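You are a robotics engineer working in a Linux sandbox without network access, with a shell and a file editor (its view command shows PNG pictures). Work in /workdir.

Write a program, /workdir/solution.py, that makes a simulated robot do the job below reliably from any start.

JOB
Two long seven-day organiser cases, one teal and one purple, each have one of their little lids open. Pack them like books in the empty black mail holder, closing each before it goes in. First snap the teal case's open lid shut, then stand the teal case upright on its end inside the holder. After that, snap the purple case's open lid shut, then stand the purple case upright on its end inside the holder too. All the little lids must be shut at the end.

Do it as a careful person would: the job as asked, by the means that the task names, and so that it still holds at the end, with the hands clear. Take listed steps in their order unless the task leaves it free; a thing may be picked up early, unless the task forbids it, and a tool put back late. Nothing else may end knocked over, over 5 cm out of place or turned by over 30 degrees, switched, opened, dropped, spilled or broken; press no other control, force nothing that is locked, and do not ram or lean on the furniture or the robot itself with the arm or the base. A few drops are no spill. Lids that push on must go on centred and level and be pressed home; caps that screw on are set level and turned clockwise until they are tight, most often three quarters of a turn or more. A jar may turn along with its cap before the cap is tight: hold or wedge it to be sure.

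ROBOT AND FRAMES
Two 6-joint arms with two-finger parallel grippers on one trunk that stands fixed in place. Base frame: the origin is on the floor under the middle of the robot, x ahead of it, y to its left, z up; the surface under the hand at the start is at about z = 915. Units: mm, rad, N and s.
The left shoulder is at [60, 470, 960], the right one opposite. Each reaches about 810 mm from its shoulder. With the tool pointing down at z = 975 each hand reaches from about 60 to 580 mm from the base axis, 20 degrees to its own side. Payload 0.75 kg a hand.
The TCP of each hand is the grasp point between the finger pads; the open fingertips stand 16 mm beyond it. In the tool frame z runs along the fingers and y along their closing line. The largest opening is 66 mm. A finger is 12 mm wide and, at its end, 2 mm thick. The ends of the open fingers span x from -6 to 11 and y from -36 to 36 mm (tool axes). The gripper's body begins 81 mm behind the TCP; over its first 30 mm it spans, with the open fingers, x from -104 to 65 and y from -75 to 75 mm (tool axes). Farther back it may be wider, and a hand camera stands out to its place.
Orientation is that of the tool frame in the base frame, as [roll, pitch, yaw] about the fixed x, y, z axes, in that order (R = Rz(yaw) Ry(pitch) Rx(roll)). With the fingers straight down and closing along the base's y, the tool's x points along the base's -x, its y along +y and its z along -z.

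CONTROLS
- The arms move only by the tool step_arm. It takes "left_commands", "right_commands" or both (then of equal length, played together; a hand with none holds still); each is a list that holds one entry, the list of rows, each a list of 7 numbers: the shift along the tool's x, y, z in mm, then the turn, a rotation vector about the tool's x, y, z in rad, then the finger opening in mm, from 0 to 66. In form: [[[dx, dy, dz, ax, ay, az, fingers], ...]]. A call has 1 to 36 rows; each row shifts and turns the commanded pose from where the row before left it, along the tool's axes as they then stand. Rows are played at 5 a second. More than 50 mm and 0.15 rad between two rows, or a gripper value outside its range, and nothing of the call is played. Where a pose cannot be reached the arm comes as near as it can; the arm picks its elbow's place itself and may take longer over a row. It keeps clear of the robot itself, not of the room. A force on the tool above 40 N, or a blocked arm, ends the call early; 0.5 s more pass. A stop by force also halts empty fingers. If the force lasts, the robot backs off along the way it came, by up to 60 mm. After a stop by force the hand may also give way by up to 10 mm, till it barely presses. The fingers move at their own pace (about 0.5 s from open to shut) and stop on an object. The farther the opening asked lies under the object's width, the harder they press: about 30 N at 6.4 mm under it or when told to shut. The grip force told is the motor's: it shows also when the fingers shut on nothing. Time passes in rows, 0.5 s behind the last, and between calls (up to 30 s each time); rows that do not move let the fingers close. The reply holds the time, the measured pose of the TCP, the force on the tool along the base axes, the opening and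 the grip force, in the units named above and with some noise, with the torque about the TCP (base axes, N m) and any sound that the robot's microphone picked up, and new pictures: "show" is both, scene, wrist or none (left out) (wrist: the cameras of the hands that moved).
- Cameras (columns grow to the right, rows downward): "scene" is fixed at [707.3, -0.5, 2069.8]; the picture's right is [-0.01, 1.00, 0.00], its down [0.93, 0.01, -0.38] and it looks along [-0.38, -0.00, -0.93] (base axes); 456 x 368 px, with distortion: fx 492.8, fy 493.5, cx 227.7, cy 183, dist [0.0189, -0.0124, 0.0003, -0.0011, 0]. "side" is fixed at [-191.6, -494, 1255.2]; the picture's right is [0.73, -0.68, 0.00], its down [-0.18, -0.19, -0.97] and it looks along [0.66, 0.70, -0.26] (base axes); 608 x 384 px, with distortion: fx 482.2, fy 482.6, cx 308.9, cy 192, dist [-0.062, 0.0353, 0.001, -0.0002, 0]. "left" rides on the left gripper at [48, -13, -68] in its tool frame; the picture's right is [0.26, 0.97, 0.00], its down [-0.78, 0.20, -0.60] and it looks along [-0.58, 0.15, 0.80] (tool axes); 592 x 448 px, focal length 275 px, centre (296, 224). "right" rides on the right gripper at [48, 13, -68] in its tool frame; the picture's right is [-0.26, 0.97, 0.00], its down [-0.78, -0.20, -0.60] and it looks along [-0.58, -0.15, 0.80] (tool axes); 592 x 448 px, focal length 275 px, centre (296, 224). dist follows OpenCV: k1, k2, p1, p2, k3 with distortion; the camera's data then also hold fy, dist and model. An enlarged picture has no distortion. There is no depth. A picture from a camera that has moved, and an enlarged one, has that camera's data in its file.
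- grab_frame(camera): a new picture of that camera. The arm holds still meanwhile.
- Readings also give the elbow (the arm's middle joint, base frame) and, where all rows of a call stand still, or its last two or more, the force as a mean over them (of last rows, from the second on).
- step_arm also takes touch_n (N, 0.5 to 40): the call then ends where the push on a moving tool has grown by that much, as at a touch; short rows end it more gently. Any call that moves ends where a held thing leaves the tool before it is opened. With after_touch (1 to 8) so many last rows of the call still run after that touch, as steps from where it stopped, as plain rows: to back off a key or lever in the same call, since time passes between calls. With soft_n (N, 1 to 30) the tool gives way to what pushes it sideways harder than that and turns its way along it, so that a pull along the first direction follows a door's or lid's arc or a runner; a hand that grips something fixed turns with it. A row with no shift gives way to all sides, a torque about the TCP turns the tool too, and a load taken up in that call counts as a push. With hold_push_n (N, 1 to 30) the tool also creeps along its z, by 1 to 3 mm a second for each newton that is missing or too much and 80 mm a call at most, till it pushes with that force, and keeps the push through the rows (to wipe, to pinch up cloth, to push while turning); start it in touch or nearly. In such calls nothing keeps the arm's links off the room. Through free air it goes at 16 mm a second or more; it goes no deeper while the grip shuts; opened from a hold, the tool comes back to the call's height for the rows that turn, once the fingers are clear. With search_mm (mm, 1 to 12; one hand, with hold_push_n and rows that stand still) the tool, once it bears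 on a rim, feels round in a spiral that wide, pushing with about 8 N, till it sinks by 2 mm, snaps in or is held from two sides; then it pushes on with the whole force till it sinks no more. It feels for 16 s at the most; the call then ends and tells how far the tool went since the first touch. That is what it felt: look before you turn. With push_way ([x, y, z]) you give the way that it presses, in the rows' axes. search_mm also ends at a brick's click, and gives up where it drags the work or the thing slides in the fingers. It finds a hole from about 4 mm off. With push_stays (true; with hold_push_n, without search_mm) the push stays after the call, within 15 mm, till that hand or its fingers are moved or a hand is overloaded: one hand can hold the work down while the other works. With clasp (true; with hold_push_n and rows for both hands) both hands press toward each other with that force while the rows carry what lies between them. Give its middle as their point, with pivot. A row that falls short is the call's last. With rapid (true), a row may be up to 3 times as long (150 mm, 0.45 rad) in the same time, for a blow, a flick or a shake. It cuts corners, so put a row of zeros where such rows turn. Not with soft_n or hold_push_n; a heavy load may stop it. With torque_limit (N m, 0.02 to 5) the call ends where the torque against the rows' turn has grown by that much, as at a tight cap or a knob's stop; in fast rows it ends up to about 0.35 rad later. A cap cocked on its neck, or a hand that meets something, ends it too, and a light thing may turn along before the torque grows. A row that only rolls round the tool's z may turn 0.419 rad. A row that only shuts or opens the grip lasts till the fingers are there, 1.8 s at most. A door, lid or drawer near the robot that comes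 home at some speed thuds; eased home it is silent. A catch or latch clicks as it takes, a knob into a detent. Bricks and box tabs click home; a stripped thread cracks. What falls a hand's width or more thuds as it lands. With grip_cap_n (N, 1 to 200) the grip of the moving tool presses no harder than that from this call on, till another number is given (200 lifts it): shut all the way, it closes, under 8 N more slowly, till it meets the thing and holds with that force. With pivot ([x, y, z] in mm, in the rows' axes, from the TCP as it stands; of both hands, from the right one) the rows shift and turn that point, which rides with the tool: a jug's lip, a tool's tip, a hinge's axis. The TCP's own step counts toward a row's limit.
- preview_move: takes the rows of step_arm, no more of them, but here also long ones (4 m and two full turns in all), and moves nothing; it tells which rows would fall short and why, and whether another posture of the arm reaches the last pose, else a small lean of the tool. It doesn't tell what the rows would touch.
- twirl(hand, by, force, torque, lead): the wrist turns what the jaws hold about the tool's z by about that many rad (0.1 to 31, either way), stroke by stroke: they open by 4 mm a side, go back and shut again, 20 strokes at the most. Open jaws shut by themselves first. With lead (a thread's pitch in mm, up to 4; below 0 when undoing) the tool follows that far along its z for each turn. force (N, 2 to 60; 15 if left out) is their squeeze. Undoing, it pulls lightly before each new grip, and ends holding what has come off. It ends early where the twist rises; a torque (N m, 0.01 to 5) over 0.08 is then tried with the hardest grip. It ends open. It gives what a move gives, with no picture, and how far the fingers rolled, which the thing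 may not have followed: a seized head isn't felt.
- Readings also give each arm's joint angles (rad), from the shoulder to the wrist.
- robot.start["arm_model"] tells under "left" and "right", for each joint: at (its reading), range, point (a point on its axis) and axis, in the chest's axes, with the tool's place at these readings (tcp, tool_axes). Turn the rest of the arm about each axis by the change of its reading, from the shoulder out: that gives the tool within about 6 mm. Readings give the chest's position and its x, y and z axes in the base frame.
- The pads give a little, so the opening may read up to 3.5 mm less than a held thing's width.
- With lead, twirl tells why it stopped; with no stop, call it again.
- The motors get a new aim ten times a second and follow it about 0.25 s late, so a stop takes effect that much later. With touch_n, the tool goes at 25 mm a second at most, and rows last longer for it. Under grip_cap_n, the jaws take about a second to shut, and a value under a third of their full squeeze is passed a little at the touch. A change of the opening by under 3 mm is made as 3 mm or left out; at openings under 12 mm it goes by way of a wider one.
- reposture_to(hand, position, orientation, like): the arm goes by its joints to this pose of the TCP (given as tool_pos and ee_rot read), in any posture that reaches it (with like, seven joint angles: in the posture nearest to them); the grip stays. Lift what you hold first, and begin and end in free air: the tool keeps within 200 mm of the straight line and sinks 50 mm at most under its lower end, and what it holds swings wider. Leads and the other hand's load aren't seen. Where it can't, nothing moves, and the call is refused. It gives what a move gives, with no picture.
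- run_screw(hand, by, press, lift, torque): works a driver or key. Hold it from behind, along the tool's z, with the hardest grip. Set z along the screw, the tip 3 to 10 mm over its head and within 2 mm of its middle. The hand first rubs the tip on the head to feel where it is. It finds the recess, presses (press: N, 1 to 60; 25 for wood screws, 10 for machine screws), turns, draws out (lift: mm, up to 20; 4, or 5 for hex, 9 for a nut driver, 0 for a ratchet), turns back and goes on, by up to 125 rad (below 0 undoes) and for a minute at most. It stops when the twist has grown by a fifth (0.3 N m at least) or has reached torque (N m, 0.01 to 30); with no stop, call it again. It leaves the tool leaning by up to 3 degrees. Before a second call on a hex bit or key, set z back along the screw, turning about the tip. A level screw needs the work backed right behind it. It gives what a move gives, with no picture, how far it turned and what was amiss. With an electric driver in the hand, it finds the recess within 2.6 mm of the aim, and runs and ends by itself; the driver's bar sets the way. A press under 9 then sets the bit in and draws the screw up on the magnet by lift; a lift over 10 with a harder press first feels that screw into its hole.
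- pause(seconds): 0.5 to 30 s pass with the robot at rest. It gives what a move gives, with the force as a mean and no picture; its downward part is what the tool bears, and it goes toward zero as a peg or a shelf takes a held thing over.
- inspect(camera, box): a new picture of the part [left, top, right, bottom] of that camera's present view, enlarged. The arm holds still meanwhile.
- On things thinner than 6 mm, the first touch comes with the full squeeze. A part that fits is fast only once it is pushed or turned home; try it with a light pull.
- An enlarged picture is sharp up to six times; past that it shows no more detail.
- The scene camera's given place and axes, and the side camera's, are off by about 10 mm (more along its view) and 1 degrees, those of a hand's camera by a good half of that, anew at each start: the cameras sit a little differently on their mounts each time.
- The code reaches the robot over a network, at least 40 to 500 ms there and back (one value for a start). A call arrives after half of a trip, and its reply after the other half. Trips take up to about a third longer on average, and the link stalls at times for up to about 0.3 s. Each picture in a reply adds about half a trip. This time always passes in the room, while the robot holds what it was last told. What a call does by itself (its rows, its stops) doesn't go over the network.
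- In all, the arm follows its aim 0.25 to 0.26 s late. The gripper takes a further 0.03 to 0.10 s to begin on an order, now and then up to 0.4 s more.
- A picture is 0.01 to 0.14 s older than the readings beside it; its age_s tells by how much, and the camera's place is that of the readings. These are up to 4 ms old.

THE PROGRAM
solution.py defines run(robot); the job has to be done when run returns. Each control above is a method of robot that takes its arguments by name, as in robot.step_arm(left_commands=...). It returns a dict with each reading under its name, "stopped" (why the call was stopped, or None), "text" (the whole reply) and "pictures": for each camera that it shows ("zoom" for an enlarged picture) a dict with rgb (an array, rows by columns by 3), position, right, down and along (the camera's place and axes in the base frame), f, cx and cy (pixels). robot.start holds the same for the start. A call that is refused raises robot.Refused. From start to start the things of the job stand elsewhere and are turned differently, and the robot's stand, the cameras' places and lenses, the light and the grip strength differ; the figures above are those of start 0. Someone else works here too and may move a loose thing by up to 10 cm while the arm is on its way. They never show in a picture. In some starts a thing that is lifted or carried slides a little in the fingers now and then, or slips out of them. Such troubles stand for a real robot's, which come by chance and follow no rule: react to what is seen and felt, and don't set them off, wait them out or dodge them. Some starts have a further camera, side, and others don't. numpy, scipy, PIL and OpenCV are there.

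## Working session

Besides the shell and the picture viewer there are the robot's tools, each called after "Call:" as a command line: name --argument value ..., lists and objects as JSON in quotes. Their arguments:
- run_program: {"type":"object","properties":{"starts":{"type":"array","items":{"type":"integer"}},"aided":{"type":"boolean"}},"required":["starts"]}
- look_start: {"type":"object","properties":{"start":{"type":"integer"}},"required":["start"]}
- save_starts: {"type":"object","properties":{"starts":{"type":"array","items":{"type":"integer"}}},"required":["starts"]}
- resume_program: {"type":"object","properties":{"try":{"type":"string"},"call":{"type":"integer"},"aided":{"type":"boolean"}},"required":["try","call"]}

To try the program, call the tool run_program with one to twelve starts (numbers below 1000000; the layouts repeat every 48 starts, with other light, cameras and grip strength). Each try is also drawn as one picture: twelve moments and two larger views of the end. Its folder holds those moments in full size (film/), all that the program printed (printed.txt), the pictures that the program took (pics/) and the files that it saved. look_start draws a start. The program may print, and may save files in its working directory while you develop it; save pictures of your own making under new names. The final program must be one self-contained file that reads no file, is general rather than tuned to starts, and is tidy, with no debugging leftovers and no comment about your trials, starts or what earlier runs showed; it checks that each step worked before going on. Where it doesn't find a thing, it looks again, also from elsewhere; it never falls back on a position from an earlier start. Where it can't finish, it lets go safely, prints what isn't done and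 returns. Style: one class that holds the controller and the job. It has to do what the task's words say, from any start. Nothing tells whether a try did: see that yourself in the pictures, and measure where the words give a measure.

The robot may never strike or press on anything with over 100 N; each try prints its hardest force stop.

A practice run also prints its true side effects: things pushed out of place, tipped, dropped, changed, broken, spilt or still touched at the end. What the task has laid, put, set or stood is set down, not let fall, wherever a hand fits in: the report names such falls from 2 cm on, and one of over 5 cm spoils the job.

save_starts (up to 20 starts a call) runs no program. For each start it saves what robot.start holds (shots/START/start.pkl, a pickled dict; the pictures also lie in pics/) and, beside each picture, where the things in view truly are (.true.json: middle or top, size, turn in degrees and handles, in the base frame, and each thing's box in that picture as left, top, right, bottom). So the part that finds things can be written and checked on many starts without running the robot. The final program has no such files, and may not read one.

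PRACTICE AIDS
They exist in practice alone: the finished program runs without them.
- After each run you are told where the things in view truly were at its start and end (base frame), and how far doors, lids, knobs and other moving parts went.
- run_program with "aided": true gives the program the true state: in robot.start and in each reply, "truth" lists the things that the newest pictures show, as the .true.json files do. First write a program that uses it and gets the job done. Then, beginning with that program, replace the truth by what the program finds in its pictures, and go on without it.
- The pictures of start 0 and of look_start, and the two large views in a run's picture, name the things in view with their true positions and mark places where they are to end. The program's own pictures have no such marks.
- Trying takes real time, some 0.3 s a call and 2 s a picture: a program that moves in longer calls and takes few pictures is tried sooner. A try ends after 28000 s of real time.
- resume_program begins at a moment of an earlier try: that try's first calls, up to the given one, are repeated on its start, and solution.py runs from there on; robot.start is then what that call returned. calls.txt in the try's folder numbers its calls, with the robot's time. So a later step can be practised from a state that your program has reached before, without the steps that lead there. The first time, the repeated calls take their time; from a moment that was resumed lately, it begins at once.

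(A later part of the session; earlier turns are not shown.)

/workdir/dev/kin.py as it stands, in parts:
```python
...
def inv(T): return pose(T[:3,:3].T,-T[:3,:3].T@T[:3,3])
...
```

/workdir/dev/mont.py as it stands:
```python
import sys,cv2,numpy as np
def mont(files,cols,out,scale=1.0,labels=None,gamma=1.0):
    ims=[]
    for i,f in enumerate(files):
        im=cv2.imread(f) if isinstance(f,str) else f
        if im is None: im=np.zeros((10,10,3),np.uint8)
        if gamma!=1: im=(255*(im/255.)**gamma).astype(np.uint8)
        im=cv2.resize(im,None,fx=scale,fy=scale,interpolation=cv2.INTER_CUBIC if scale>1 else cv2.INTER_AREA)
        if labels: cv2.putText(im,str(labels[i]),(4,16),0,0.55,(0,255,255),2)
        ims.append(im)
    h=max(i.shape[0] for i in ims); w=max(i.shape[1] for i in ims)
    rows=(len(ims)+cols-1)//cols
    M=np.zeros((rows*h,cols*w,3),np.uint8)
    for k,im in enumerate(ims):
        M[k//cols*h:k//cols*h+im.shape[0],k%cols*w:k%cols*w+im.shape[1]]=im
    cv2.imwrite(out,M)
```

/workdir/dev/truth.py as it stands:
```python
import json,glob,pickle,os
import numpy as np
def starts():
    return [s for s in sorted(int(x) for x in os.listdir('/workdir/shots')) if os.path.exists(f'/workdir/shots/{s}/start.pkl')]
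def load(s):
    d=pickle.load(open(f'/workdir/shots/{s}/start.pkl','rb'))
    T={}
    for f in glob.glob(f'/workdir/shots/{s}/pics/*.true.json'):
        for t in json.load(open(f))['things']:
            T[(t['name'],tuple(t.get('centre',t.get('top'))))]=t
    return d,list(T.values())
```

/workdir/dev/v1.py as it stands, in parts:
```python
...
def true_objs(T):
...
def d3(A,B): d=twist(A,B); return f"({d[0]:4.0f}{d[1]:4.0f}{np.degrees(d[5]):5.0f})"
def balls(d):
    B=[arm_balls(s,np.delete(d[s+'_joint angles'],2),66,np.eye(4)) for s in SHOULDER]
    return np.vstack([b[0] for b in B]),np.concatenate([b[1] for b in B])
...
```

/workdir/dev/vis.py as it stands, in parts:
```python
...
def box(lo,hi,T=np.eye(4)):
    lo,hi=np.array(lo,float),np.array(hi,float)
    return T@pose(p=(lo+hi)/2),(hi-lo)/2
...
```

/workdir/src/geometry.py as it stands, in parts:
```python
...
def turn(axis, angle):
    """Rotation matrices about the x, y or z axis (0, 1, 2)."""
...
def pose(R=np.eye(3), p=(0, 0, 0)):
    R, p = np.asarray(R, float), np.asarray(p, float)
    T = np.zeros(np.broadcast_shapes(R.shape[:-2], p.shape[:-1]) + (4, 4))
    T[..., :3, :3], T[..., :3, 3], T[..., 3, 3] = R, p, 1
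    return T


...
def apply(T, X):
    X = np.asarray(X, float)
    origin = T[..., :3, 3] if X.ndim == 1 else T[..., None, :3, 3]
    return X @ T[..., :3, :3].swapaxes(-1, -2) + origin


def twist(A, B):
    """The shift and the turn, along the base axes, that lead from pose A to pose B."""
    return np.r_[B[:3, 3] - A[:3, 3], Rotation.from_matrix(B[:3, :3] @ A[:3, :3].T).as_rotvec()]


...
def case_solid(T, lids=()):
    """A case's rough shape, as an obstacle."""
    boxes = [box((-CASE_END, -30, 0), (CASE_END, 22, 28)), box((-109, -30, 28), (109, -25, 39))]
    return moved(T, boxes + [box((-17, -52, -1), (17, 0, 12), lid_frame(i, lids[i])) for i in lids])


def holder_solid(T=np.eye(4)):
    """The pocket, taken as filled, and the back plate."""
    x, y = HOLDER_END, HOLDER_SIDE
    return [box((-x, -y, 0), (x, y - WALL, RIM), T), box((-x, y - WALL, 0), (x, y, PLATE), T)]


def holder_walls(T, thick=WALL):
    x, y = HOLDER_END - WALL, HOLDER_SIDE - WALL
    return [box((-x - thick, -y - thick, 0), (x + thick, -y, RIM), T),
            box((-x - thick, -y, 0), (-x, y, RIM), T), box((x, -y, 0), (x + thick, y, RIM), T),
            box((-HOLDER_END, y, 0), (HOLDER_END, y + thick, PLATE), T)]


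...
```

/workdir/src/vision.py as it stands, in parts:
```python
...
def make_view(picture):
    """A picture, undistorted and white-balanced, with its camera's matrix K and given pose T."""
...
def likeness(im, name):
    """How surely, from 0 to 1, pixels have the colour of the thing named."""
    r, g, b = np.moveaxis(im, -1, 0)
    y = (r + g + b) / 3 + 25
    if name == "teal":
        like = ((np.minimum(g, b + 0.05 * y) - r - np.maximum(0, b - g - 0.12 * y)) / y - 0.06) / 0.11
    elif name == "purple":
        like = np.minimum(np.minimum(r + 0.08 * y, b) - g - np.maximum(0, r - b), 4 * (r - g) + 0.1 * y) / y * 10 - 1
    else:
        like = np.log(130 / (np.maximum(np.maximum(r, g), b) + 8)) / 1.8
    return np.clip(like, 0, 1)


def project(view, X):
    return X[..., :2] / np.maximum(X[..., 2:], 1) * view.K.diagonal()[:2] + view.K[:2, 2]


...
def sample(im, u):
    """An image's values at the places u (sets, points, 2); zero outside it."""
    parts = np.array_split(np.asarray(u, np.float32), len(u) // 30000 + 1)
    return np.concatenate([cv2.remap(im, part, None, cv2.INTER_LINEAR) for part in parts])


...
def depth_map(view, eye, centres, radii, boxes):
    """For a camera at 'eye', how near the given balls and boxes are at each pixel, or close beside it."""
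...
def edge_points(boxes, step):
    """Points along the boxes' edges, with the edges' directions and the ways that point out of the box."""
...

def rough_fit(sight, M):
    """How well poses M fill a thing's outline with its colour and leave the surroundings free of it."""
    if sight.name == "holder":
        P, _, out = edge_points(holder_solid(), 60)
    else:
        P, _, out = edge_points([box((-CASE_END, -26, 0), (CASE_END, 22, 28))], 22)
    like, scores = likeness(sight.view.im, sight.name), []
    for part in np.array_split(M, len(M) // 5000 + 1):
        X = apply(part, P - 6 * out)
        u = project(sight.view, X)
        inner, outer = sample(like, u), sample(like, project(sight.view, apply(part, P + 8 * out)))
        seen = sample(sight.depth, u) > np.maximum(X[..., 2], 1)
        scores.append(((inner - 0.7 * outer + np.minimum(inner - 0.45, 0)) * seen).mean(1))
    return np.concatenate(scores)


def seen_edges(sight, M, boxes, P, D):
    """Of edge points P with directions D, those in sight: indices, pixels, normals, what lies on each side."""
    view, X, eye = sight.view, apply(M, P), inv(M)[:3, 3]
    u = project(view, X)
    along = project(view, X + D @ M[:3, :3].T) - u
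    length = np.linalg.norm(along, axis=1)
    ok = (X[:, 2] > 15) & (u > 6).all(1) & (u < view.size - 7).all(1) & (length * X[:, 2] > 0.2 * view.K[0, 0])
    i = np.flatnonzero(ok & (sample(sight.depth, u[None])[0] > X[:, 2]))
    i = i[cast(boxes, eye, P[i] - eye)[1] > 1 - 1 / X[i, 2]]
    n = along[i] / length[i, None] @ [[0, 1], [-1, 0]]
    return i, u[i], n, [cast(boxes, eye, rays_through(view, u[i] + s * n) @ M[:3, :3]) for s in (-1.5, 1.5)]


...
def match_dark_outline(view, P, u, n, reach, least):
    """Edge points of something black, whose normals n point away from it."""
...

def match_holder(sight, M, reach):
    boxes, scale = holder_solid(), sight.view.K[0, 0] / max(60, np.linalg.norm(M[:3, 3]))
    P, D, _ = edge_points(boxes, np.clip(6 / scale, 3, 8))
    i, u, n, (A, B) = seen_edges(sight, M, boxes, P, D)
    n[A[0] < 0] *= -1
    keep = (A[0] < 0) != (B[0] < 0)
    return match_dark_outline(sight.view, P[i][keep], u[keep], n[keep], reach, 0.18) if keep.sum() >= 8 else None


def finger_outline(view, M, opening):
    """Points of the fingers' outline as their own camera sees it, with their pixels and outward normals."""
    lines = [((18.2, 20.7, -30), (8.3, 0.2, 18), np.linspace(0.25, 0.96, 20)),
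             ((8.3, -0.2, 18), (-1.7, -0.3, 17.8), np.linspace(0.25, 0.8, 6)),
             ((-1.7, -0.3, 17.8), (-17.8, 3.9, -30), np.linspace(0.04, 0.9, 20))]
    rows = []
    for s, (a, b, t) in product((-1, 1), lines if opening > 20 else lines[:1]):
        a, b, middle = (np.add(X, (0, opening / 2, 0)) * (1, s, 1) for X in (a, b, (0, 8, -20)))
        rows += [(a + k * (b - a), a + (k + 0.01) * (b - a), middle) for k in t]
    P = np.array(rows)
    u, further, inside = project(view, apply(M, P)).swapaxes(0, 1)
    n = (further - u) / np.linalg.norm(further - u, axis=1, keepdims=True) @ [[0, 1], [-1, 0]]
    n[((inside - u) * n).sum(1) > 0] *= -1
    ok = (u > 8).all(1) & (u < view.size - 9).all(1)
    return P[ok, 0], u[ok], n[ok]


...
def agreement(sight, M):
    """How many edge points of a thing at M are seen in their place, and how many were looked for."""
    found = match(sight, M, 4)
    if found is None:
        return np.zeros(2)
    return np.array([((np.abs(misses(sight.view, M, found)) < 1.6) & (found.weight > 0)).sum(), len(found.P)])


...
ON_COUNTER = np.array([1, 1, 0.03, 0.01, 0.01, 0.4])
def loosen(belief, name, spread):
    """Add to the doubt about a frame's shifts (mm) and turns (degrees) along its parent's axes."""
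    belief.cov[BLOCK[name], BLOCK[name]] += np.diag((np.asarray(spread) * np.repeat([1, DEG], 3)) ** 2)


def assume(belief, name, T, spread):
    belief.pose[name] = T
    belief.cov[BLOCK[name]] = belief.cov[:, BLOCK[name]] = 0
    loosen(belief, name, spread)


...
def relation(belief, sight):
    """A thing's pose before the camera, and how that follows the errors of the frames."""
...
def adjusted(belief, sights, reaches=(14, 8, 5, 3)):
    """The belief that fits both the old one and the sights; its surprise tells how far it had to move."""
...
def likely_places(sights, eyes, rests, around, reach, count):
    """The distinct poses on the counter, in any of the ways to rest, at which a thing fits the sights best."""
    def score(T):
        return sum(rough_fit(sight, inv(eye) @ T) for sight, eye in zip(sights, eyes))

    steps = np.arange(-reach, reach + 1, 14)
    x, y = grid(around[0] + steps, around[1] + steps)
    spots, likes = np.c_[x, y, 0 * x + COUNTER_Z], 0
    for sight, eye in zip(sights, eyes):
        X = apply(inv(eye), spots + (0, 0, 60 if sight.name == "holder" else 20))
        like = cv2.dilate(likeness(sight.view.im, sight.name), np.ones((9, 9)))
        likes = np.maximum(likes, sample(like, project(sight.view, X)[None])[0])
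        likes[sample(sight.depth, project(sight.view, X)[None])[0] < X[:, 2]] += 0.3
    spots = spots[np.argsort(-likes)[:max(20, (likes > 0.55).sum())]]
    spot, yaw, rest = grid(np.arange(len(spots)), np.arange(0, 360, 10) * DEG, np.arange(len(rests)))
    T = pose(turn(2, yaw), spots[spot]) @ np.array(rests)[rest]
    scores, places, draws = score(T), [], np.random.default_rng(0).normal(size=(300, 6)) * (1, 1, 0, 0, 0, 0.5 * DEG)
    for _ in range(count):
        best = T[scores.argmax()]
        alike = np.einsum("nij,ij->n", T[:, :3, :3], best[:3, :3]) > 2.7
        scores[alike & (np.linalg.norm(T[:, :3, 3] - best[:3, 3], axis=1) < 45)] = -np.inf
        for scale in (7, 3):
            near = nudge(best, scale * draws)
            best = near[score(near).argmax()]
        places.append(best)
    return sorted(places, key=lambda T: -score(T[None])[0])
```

```bash
cd /workdir/dev; cat > v2.py <<'E'
from v1 import *
def new_belief(V):
    b=Record(pose={n:np.eye(4) for n in FRAMES},cov=np.eye(6*len(FRAMES)))
    for c,v in V.items(): assume(b,c,v.T,[8,8,8,.7,.7,.7])
    return b
def sights_of(b,V,names,lids,B,known):
    out=[]
    for c,v in V.items():
        for n in names:
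            boxes=[x for k in known if k!=n for x in (holder_walls(b.pose[k]) if k=='holder' else case_solid(b.pose[k],lids[k]))]
            out.append(Record(name=n,lids=lids.get(n),view=v,eye=[c],thing=[n],depth=depth_map(v,b.pose[c],*B,boxes)))
    return out
def lid_scores(b,S):
    out={}
    for i in [None]+list(range(7)):
        tot=0
        for s in S:
            s.lids={} if i is None else {i:70*DEG}; g,n=agreement(s,relation(b,s)[0]); tot+=g-.5*n
        out[i]=tot
    return out
if __name__=='__main__':
  for s in [int(a) for a in sys.argv[1:]] or truth.starts():
    d,T=truth.load(s); O=true_objs(T); t=time.time(); txt=f'{s:2d}'
    V={c:make_view(d['pictures'][c]) for c in('scene','side')}; B=balls(d); b=new_belief(V); lids={n:{} for n in COLOURS}
    for n in COLOURS:
        S=sights_of(b,V,[n],lids,B,[])[:1]
        P=likely_places(S,[V['scene'].T],[np.eye(4)],(350,0),500,1)[0]
        assume(b,n,P,30*ON_COUNTER)
    b=adjusted(b,sights_of(b,V,COLOURS,lids,B,COLOURS),(14,8,5))
    for n in COLOURS:
        res=[]
        for flip in(0,1):
            c=Record(pose=dict(b.pose),cov=b.cov.copy()); c.pose[n]=b.pose[n]@(pose(turn(2,np.pi),(0,-6,0)) if flip else np.eye(4)); loosen(c,n,4*ON_COUNTER)
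            S=sights_of(c,V,[n],lids,B,COLOURS); c=adjusted(c,S,(8,5,3)); sc=lid_scores(c,S)
            res+=[(v,flip,i,c) for i,v in sc.items()]
        res.sort(key=lambda r:-r[0]); v,flip,i,b=res[0]; lids[n]={} if i is None else {i:70*DEG}
        oth=max(r[0] for r in res if r[1]!=flip); nx=max(r[0] for r in res[1:] if r[1]==flip)
        txt+=f" {n[0]}{d3(O[n],b.pose[n])} lid {i} {v:.0f} dir+{v-oth:.0f} lid+{v-nx:.0f} |"
    print(txt,f'{time.time()-t:.1f}s',flush=True)
E
export OMP_NUM_THREADS=1 OPENBLAS_NUM_THREADS=1; python v2.py
```

```text
 0 t(  -5  -8   -2) lid 3 63 dir+44 lid+52 | p(  -3  -4   -0) lid 5 42 dir+40 lid+23 | 1.9s
 1 t( -11  -1    0) lid 3 202 dir+183 lid+64 | p( -11  -0    0) lid 5 134 dir+171 lid+28 | 2.0s
 2 t(  -1   7    1) lid 3 108 dir+116 lid+72 | p(  -3   6    0) lid 5 92 dir+158 lid+48 | 2.0s
 3 t(  -9  -4    0) lid 3 229 dir+225 lid+55 | p(  -9  -3    1) lid 5 150 dir+240 lid+50 | 1.9s
 4 t(  -1   2    1) lid 3 150 dir+160 lid+52 | p(  -1   2   -0) lid 5 210 dir+189 lid+58 | 1.8s
 5 t( -12  -4   -0) lid 3 146 dir+193 lid+68 | p( -11  -1    0) lid 5 150 dir+241 lid+66 | 1.9s
 7 t(  -3  -0    0) lid 3 135 dir+126 lid+46 | p(  -3  -1   -0) lid 5 150 dir+139 lid+34 | 2.0s
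 8 t(   3  -3   -0) lid 3 185 dir+136 lid+59 | p(   0   1   -0) lid 5 204 dir+268 lid+60 | 1.9s
 9 t(  -1  18   -1) lid 3 214 dir+200 lid+58 | p(  -3  14  180) lid 1 44 dir+13 lid+5 | 1.9s
10 t( -10   8   -0) lid 3 115 dir+96 lid+60 | p(  -9   9    0) lid 5 128 dir+118 lid+52 | 1.9s
11 t( -11   8   -0) lid 3 176 dir+134 lid+56 | p( -11   6    1) lid 5 180 dir+151 lid+49 | 2.0s
12 t(   5  16    1) lid 3 140 dir+66 lid+30 | p(   4  12    1) lid 5 44 dir+80 lid+22 | 2.6s
13 t(   4   5   -0) lid 3 190 dir+246 lid+62 | p(   4   5   -0) lid 5 194 dir+260 lid+59 | 1.9s
14 t(  -6   5    0) lid 3 125 dir+83 lid+50 | p(  -5   3    1) lid 5 224 dir+238 lid+47 | 2.1s
15 t(   1  13    1) lid 3 115 dir+130 lid+35 | p(   5  17    1) lid 5 158 dir+154 lid+47 | 2.0s
16 t(   1  -7   -0) lid 3 214 dir+168 lid+37 | p(  -1  -5   -1) lid 5 149 dir+144 lid+60 | 2.0s
17 t(   6   1   -0) lid 3 140 dir+126 lid+64 | p(   7   1   -0) lid 5 60 dir+56 lid+48 | 2.1s
18 t(   4   2   -0) lid 3 228 dir+154 lid+35 | p(   3   2   -0) lid 5 158 dir+126 lid+60 | 1.9s
19 t(  -3 -18   -0) lid 3 163 dir+96 lid+46 | p(  -3 -18    0) lid 5 136 dir+144 lid+55 | 1.9s
20 t(   0 -12   -0) lid 3 220 dir+176 lid+42 | p(   0 -11   -1) lid 5 168 dir+240 lid+52 | 2.0s
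21 t(   5  20    1) lid 3 174 dir+132 lid+45 | p(   5  18    1) lid 5 156 dir+212 lid+47 | 1.9s
22 t(  15   4   -0) lid 3 96 dir+77 lid+28 | p(  13   7   -0) lid 5 65 dir+32 lid+22 | 1.9s
23 t(  -8   3    0) lid 3 176 dir+114 lid+62 | p(  -5   3    1) lid 5 194 dir+263 lid+69 | 1.9s
24 t(  -2   7    1) lid 3 221 dir+200 lid+50 | p(  -1   7    1) lid 5 193 dir+266 lid+37 | 2.0s
25 t(   3   2    0) lid 3 207 dir+186 lid+53 | p(   3   1    1) lid 5 221 dir+178 lid+48 | 2.0s
26 t( -12  -8    0) lid 3 116 dir+120 lid+60 | p( -10 -10    0) lid 5 144 dir+160 lid+48 | 1.9s
27 t( -10  -0    0) lid 3 90 dir+34 lid+33 | p(  -8   2    1) lid 5 144 dir+78 lid+44 | 1.8s
28 t(  10   3   -0) lid 3 229 dir+184 lid+50 | p(   8   3   -0) lid 5 217 dir+213 lid+59 | 2.0s
29 t(  -5   1    0) lid 3 142 dir+108 lid+52 | p(  -3   0    0) lid 5 87 dir+126 lid+57 | 2.1s
32 t(   4   4   -0) lid 3 163 dir+233 lid+53 | p(   4   3    0) lid 5 173 dir+206 lid+52 | 2.5s
33 t(  -7  17   -0) lid 3 153 dir+192 lid+28 | p(  -1  12  180) lid None 78 dir+20 lid+2 | 2.0s
34 t(  -8  -8   -0) lid 3 211 dir+181 lid+64 | p(  -7  -6    0) lid 5 236 dir+192 lid+59 | 2.0s
35 t(   7  -8   -1) lid 3 239 dir+214 lid+50 | p(   9 -10   -1) lid 5 136 dir+212 lid+43 | 1.9s
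36 t(  10   7    1) lid 3 222 dir+158 lid+42 | p(  11   5    1) lid 5 186 dir+175 lid+50 | 2.0s
38 t(   4  -0    0) lid 3 134 dir+54 lid+48 | p(   3  -1   -0) lid 5 104 dir+74 lid+51 | 2.0s
39 t(   2   6   -1) lid 3 148 dir+96 lid+34 | p(  -1  11 -179) lid 1 45 dir+2 lid+12 | 2.0s
40 t(   6   7   -0) lid 3 162 dir+178 lid+50 | p(   6   7    0) lid 5 96 dir+96 lid+38 | 1.9s
41 t(  -3  -8   -0) lid 3 185 dir+112 lid+32 | p(  -3  -7   -0) lid 5 92 dir+16 lid+20 | 2.0s
43 t(   5  -7   -1) lid 3 226 dir+178 lid+66 | p(   4  -5   -1) lid 5 222 dir+289 lid+52 | 2.0s
44 t(  -5  -7   -0) lid 3 202 dir+170 lid+46 | p(  -5  -7   -0) lid 5 144 dir+140 lid+44 | 2.0s
45 t(  -6   7   -2) lid 3 98 dir+108 lid+56 | p(  -6   5   -0) lid 5 137 dir+218 lid+62 | 2.0s
47 t( -11  -3    1) lid 3 207 dir+274 lid+55 | p( -10  -1    1) lid 5 196 dir+246 lid+44 | 1.9s
54 t( -10  10    0) lid 3 165 dir+138 lid+48 | p(  -9   7    1) lid 5 168 dir+238 lid+40 | 1.9s
78 t(  16  -8   -1) lid 3 120 dir+175 lid+52 | p(  15  -7   -1) lid 5 185 dir+243 lid+51 | 1.8s
79 t(   4  -4    0) lid 3 186 dir+188 lid+60 | p(   2  -4    0) lid 5 175 dir+146 lid+50 | 1.9s
85 t(   4   3   -0) lid 3 169 dir+135 lid+38 | p(   3   4    0) lid 5 186 dir+242 lid+56 | 1.9s
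```

```bash
cd /workdir; cat >> src/vision.py <<'E'


def support(belief, sights):
    """The edge points seen in their place, less those that are missing."""
    seen, sought = sum(agreement(sight, relation(belief, sight)[0]) for sight in sights)
    return 2 * seen - sought


def with_lids(sights, lids):
    return [Record(**{**vars(sight), "lids": lids}) for sight in sights]


def read_lids(belief, sights, angles=(70,)):
    """The open lids of a case, with their angles, as they fit the sights best."""
    lids, score = {}, support(belief, with_lids(sights, {}))
    while True:
        options = [{**lids, i: angle * DEG} for i in range(LIDS) if i not in lids for angle in angles]
        scores = [support(belief, with_lids(sights, option)) for option in options]
        if max(scores, default=-np.inf) < score + 20:
            return lids
        lids, score = options[int(np.argmax(scores))], max(scores)


def identify(belief, sights, places, spread):
    """Of the places where a thing may be, the one best borne out: its support, the new belief, the open lids."""
    name, results = sights[0].name, []
    for T in places:
        guess = Record(pose=dict(belief.pose), cov=belief.cov.copy())
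        assume(guess, name, T, spread)
        fitted = adjusted(guess, with_lids(sights, {}))
        lids = read_lids(fitted, sights) if name in COLOURS else {}
        results.append((support(fitted, with_lids(sights, lids)), fitted, lids))
    return max(results, key=lambda result: result[0])
E
cd dev; cat > v3.py <<'E'
from v2 import *
out={}
for s in [int(a) for a in sys.argv[1:]] or truth.starts():
    d,T=truth.load(s); O=true_objs(T); t=time.time(); txt=f'{s:2d}'
    V={c:make_view(d['pictures'][c]) for c in('scene','side')}; B=balls(d); b=new_belief(V); lids={n:{} for n in COLOURS}; known=[]
    for n in COLOURS:
        S=sights_of(b,V,[n],lids,B,known)
        P=likely_places(S[:1],[b.pose['scene']],[np.eye(4)],(350,0),500,2)
        v,b,lids[n]=identify(b,S,P,30*ON_COUNTER); known.append(n)
        txt+=f" {n[0]}{d3(O[n],b.pose[n])} lid {list(lids[n])} {v:.0f} |"
    out[s]=(b,lids)
    print(txt,f'{time.time()-t:.1f}s',flush=True)
pickle.dump(out,open('v3.pkl','wb'))
E
export OMP_NUM_THREADS=1 OPENBLAS_NUM_THREADS=1; python v3.py > v3.txt; grep -v "lid \[3\].*lid \[5\]" v3.txt; awk '{print $NF}' v3.txt | sort | tail -1; grep -E "^( 0| 9|12|17|22|33|39|41)" v3.txt
```

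```text
3.6s
 0 t(   0  -4   -1) lid [3] 365 | p(  -0  -5   -0) lid [5] 319 | 3.2s
 9 t(  -8   6   -1) lid [3] 407 | p(  -7   7   -0) lid [5] 217 | 3.4s
12 t(   6   3    1) lid [3] 343 | p(   7  -1    0) lid [5] 191 | 3.5s
17 t(   7   0   -0) lid [3] 308 | p(   7   1   -0) lid [5] 129 | 3.5s
22 t(   1  -4   -1) lid [3] 261 | p(   1  -3   -0) lid [5] 296 | 2.3s
33 t(  -3   6    0) lid [3] 337 | p(  -5  10   -0) lid [5] 448 | 2.4s
39 t(   2  17   -0) lid [3] 302 | p(   2  14    0) lid [5] 225 | 3.0s
41 t(  -4  -8   -0) lid [3] 362 | p(  -1  -7   -0) lid [5] 181 | 2.1s
```

```bash
cd /workdir/dev; cat > v4.py <<'E'
from v2 import *
R=pickle.load(open('v3.pkl','rb'))
rows=[]
for s,(b,lids) in R.items():
    d,T=truth.load(s); O=true_objs(T)
    if 'holder' not in O: continue
    H=b.pose['teal']@inv(O['teal'])@O['holder']; row=[]
    for c in('scene','side'):
        v=make_view(d['pictures'][c]); M=inv(b.pose[c])@H; G=v.im.mean(2)
        def lev(P,M=M): return np.median(sample(G,project(v,apply(M,np.array(P,float)))[None])[0])
        ring=[(x,y,0) for x in np.linspace(-100,100,9) for y in(-55,55)]
        cl=np.percentile(np.concatenate([sample(G,project(v,apply(inv(b.pose[c])@b.pose[n],np.array(ring,float)))[None])[0] for n in COLOURS]),70)
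        xs=np.linspace(-85,85,9)
        row+=[cl,lev([(x,0,108) for x in xs]),lev([(x,-40,55) for x in xs]),lev([(x,37,190) for x in xs]),lev([(x,-58,0) for x in xs]),lev([(118,y,0) for y in(-30,-15,0,15)]),lev([(x,120,0) for x in xs]),lev([(-150,y,0) for y in np.linspace(-200,0,9)])]
    rows.append(row)
rows=np.array(rows); print('counter mouth front plate apron far left near | same for side')
for p in(0,10,50,90,100): print(p,np.round(np.percentile(rows,p,axis=0)).astype(int))
rel=np.c_[rows[:,1:8]/rows[:,:1],rows[:,9:]/rows[:,8:9]]
for p in(0,10,50,90,100): print(p,np.percentile(rel,p,axis=0))
E
python v4.py
```

```text
counter mouth front plate apron far left near | same for side
0 [78  1  2  4 27  1  4 16 64  1  7 10 20 17  5 17]
10 [98  3 11  7 48  1 12 22 82  1 10 13 47 21  9 25]
50 [117   8  37  23  71  97  28  30  97   2  15  19  59  36  13  71]
90 [150  13  60  54  89 165  45  96 122   7  32  29  76  80  57 145]
100 [169  21  78  69 104 189  68 120 136  23  62  53  84 145  90 188]
0 [0.01 0.02 0.05 0.25 0.01 0.04 0.16 0.01 0.08 0.11 0.31 0.18 0.06 0.21]
10 [0.02 0.09 0.06 0.4  0.01 0.08 0.19 0.01 0.12 0.13 0.48 0.2  0.1  0.26]
50 [0.07 0.31 0.19 0.6  0.71 0.23 0.25 0.02 0.15 0.18 0.6  0.34 0.14 0.79]
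90 [0.11 0.48 0.45 0.7  1.42 0.38 0.76 0.07 0.29 0.26 0.7  0.86 0.55 1.48]
100 [0.15 0.55 0.65 0.85 1.92 0.47 0.89 0.19 0.48 0.57 0.81 2.06 0.79 2.94]
```

```bash
cd /workdir; python - <<'E'
s=open('src/vision.py').read()
a=s.index('def rough_fit'); b=s.index('def seen_edges')
s=s[:a]+'''def mouth_points(step):
    """Like edge_points, round the holder's mouth."""
    x, y = HOLDER_END - WALL, HOLDER_SIDE - WALL
    P, D, out = edge_points([box((-x, -y, RIM), (x, y, RIM))], step)
    return P[out[:, 2] > 0], D[out[:, 2] > 0], out[out[:, 2] > 0] * (1, 1, 0)


def rough_fit(sight, M):
    """How well poses M fill a thing's outline with its colour and leave the surroundings free of it."""
    if sight.name == "holder":
        P, _, out = map(np.vstack, zip(edge_points(holder_solid(), 60), mouth_points(18)))
        gain, least = 4, 0.3
    else:
        P, _, out = edge_points([box((-CASE_END, -26, 0), (CASE_END, 22, 28))], 22)
        gain, least = 0.7, 0.45
    like, scores = likeness(sight.view.im, sight.name), []
    for part in np.array_split(M, len(M) // 5000 + 1):
        X = apply(part, P - 6 * out)
        u = project(sight.view, X)
        inner, outer = sample(like, u), sample(like, project(sight.view, apply(part, P + 8 * out)))
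        score = np.clip(gain * (inner - outer), -1, 1) + 0.3 * inner + np.minimum(inner / least - 1, 0)
        scores.append((score * (sample(sight.depth, u) > np.maximum(X[..., 2], 1))).mean(1))
    return np.concatenate(scores)


'''+s[b:]
s=s.replace("like = np.log(130 / (np.maximum(np.maximum(r, g), b) + 8)) / 1.8","like = np.log(150 / (np.maximum(np.maximum(r, g), b) + 4)) / 3.2")
a=s.index('def match_holder'); b=s.index('def finger_outline')
s=s[:a]+'''def match_holder(sight, M, reach):
    """The holder's outline, and its mouth, which is darker still."""
    boxes, step = holder_solid(), np.clip(6 * np.linalg.norm(M[:3, 3]) / sight.view.K[0, 0], 3, 8)
    mouth = mouth_points(step)
    P, D, out = map(np.vstack, zip(mouth, edge_points(boxes, step)))
    i, u, n, (A, B) = seen_edges(sight, M, boxes, P, D)
    outside = ((project(sight.view, apply(M, P[i] + out[i])) - u) * n).sum(1) > 0
    n[np.where(i < len(mouth[0]), ~outside, A[0] < 0)] *= -1
    keep = np.where(i < len(mouth[0]), np.minimum(A[0], B[0]) >= 0, (A[0] < 0) != (B[0] < 0))
    return match_dark_outline(sight.view, P[i][keep], u[keep], n[keep], reach, 0.18) if keep.sum() >= 8 else None


'''+s[b:]
s=s.replace("spots[np.argsort(-likes)[:max(20, (likes > 0.55).sum())]]","spots[np.argsort(-likes)[:np.clip((likes > 0.5).sum(), 20, 900)]]")
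s=s.replace('(0, 0, 60 if sight.name == "holder" else 20)','(0, 0, RIM if sight.name == "holder" else 20)')
s=s.replace('''        like = cv2.dilate(likeness(sight.view.im, sight.name), np.ones((9, 9)))
        likes = np.maximum(likes, sample(like, project(sight.view, X)[None])[0])
        likes[sample(sight.depth, project(sight.view, X)[None])[0] < X[:, 2]] += 0.3
''','''        like, u = cv2.dilate(likeness(sight.view.im, sight.name), np.ones((9, 9))), project(sight.view, X)[None]
        likes += np.where(sample(sight.depth, u) > X[:, 2], sample(like, u), 0.5)[0] / len(sights)
''')
s=s.replace("spots, likes = np.c_[x, y, 0 * x + COUNTER_Z], 0","spots, likes = np.c_[x, y, 0 * x + COUNTER_Z], np.zeros(len(x))")
s=s.replace("np.clip((likes > 0.5).sum(), 20, 900)","np.clip((likes > 0.45).sum(), 20, 900)")
open('src/vision.py','w').write(s)
E
cd dev; cat > v5.py <<'E'
from v2 import *
R=pickle.load(open('v3.pkl','rb'))
for s in [int(a) for a in sys.argv[1:]] or R:
    b,lids=R[s]; d,T=truth.load(s); O=true_objs(T); t=time.time(); txt=f'{s:2d}'
    if 'holder' not in O: continue
    H=b.pose['teal']@inv(O['teal'])@O['holder']; B=balls(d)
    for cams in(['scene'],['scene','side']):
        V={c:make_view(d['pictures'][c]) for c in cams}
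        S=sights_of(b,V,['holder'],lids,B,COLOURS); E=[b.pose[c] for c in cams]
        P=likely_places(S,E,[np.eye(4)],b.pose['teal'][:2,3],400,5)
        sc=[sum(rough_fit(a,inv(e)@p[None])[0] for a,e in zip(S,E)) for p in P]
        ok=[i for i,p in enumerate(P) if np.abs(twist(H,p)[:2]).max()<20 and abs(twist(H,p)[5])<.2]
        v,c,_=identify(b,S,P,10*ON_COUNTER); g,n=sum(agreement(x,relation(c,x)[0]) for x in S)
        txt+=f" | rank {ok[:1]} {sc[0]:.2f} {sc[1]:.2f} {d3(H,c.pose['holder'])} {g:.0f}/{n:.0f}"
    print(txt,f'{time.time()-t:.1f}s',flush=True)
E
export OMP_NUM_THREADS=1 OPENBLAS_NUM_THREADS=1; (python v5.py $(seq 0 5) $(seq 7 24) > a.txt & python v5.py 25 26 27 28 32 33 34 35 36 38 39 40 41 43 44 45 47 54 78 79 85 > b.txt; wait); cat a.txt b.txt
```

```text
 0 | rank [] 0.68 0.63 (   2   6   -6) 108/211 | rank [0] 1.24 1.18 (   2  -3   -0) 278/355 1.7s
 1 | rank [0] 0.89 0.75 (   4  -1   -0) 77/103 | rank [0] 1.40 1.28 (   2   0   -1) 193/249 1.8s
 2 | rank [0] 0.80 0.76 (   3   3   -0) 207/274 | rank [0] 1.50 1.46 (   3   1   -1) 401/527 2.2s
 3 | rank [] 0.46 0.46 (-238-386  -71) 21/87 | rank [0] 0.81 0.81 (   2  -0    0) 210/253 2.2s
 4 | rank [0] 0.79 0.70 (   0  -1   -0) 116/142 | rank [0] 1.18 1.00 (  -1  -2   -0) 216/243 2.0s
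 5 | rank [] 0.58 0.55 ( -18 -18    6) 98/216 | rank [0] 1.13 1.12 (   2  -1    1) 259/392 1.7s
 7 | rank [0] 1.01 0.98 (   1   1   -0) 108/152 | rank [0] 1.30 1.23 (   2   2   -0) 196/242 1.9s
 8 | rank [0] 0.86 0.65 (   1  -1    0) 119/152 | rank [1] 1.17 1.14 (   1  -1    0) 187/235 2.2s
 9 | rank [0] 0.99 0.96 (  -2  -1   -0) 123/152 | rank [0] 1.70 1.51 (   2  -1    1) 311/354 2.3s
10 | rank [0] 0.85 0.82 (   2   1    0) 189/248 | rank [0] 1.35 1.29 (   0  -1    1) 362/460 2.3s
11 | rank [0] 0.92 0.79 (   3  -3    0) 104/147 | rank [0] 1.62 1.34 (   4  -6    1) 291/346 2.4s
12 | rank [0] 0.86 0.79 (   0   0   -2) 76/102 | rank [0] 1.51 1.33 (   2   1   -1) 302/345 2.3s
13 | rank [0] 0.78 0.71 (   2  -2   -1) 100/115 | rank [0] 1.45 1.33 (   0  -2   -1) 247/285 1.9s
14 | rank [0] 0.87 0.87 (  -0  -4 -178) 127/191 | rank [0] 1.59 1.54 (  -0  -5   -1) 311/406 2.0s
15 | rank [] 0.58 0.48 ( 169  90  180) 45/82 | rank [0] 1.08 0.97 (   0  -1   -2) 178/209 1.9s
16 | rank [0] 0.77 0.74 (   5  -1    0) 167/204 | rank [0] 1.43 1.30 (   4   1    0) 306/419 1.8s
17 | rank [] 0.64 0.56 (   0   4 -178) 104/126 | rank [0] 1.09 1.01 (   1   2    1) 299/370 2.0s
18 | rank [0] 0.82 0.77 (   0  -3    0) 108/168 | rank [0] 1.50 1.16 (  -3  -4    1) 305/378 1.9s
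19 | rank [0] 0.86 0.70 (   3  -1    1) 165/217 | rank [0] 1.46 1.13 (   0   2    1) 357/447 1.9s
20 | rank [0] 0.78 0.66 (   2   1   -0) 160/213 | rank [0] 1.57 1.23 (   4   2   -0) 406/467 1.8s
21 | rank [1] 0.67 0.65 (  -0  -3   -2) 68/85 | rank [0] 1.24 1.23 (  -2  -3   -1) 229/288 1.8s
22 | rank [0] 0.90 0.79 (   1  -3    0) 107/150 | rank [0] 1.65 1.39 (  -1  -4    0) 361/405 1.8s
23 | rank [0] 0.81 0.68 (   4  -1   -1) 163/220 | rank [0] 1.34 1.23 (   3  -1   -0) 293/425 1.8s
24 | rank [1] 0.92 0.90 (   1  -3    0) 107/117 | rank [0] 1.47 1.42 (   2  -1   -0) 253/264 1.7s
25 | rank [0] 0.93 0.80 (  -1  -3    0) 136/168 | rank [0] 1.70 1.38 (  -0  -2    0) 354/393 2.4s
26 | rank [] 0.53 0.53 (-125  57   94) 33/98 | rank [] 1.01 0.98 (  11  -8   -7) 183/378 2.3s
27 | rank [0] 0.70 0.66 (   1  -0    0) 116/133 | rank [0] 1.09 1.00 (   2   2    0) 240/258 2.3s
28 | rank [0] 0.59 0.57 (  -1   2    0) 99/123 | rank [0] 0.84 0.83 (   0   0   -0) 178/220 2.3s
32 | rank [] 0.61 0.56 (  -2  -0 -180) 164/258 | rank [0] 1.47 1.27 (  -1   0   -0) 386/400 2.3s
33 | rank [0] 0.62 0.59 (   3  -3   -0) 88/127 | rank [0] 0.82 0.71 (   2  -3   -1) 157/221 2.3s
34 | rank [0] 0.92 0.80 (  -0   2   -0) 216/241 | rank [0] 1.24 1.13 (   1   1    0) 275/313 2.3s
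35 | rank [0] 0.75 0.57 (  -0  -0   -0) 155/173 | rank [0] 1.47 0.88 (  -4  -0   -1) 298/428 2.4s
36 | rank [1] 0.85 0.83 (   3  -3   -0) 135/160 | rank [0] 1.57 1.42 (   4  -4   -0) 376/414 2.3s
38 | rank [] 0.62 0.59 ( 210 156   92) 69/137 | rank [0] 1.45 1.17 (   1  -2   -0) 363/405 2.3s
39 | rank [0] 0.62 0.61 (   1  -2  179) 154/169 | rank [0] 1.04 1.01 (   2  -4    1) 288/310 2.2s
40 | rank [0] 0.88 0.78 (   0   1    1) 235/255 | rank [0] 1.54 1.36 (  -0   1    0) 419/486 2.2s
41 | rank [0] 0.92 0.82 (  -2   0   -1) 133/186 | rank [0] 1.60 1.25 (  -3  -1   -1) 315/438 2.3s
43 | rank [0] 0.99 0.93 (  -0  -1    0) 120/145 | rank [0] 1.26 1.17 (   1  -2    0) 215/241 2.1s
44 | rank [1] 0.97 0.97 (   0   1   -0) 133/147 | rank [0] 1.71 1.58 (   1   0   -0) 342/395 1.9s
45 | rank [0] 0.67 0.60 ( -13-285   92) 77/126 | rank [0] 1.40 1.31 (   0  -3    2) 275/346 1.8s
47 | rank [0] 0.78 0.59 (   1  -2    0) 110/129 | rank [0] 1.46 1.13 (   0   1   -0) 341/374 2.0s
54 | rank [1] 0.96 0.93 (   1  -4   -0) 119/152 | rank [1] 1.68 1.57 (  -0  -3   -0) 293/356 2.4s
78 | rank [1] 0.57 0.56 (  -1  -1   -0) 62/98 | rank [0] 1.24 1.16 (  -1  -1    0) 223/265 2.0s
79 | rank [0] 0.80 0.80 ( -30  -1    2) 149/189 | rank [0] 1.48 1.30 (   2   2    0) 313/375 1.9s
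85 | rank [1] 0.89 0.83 (   0  -2    0) 130/139 | rank [0] 1.55 1.44 (   0  -1   -1) 333/366 1.8s
```

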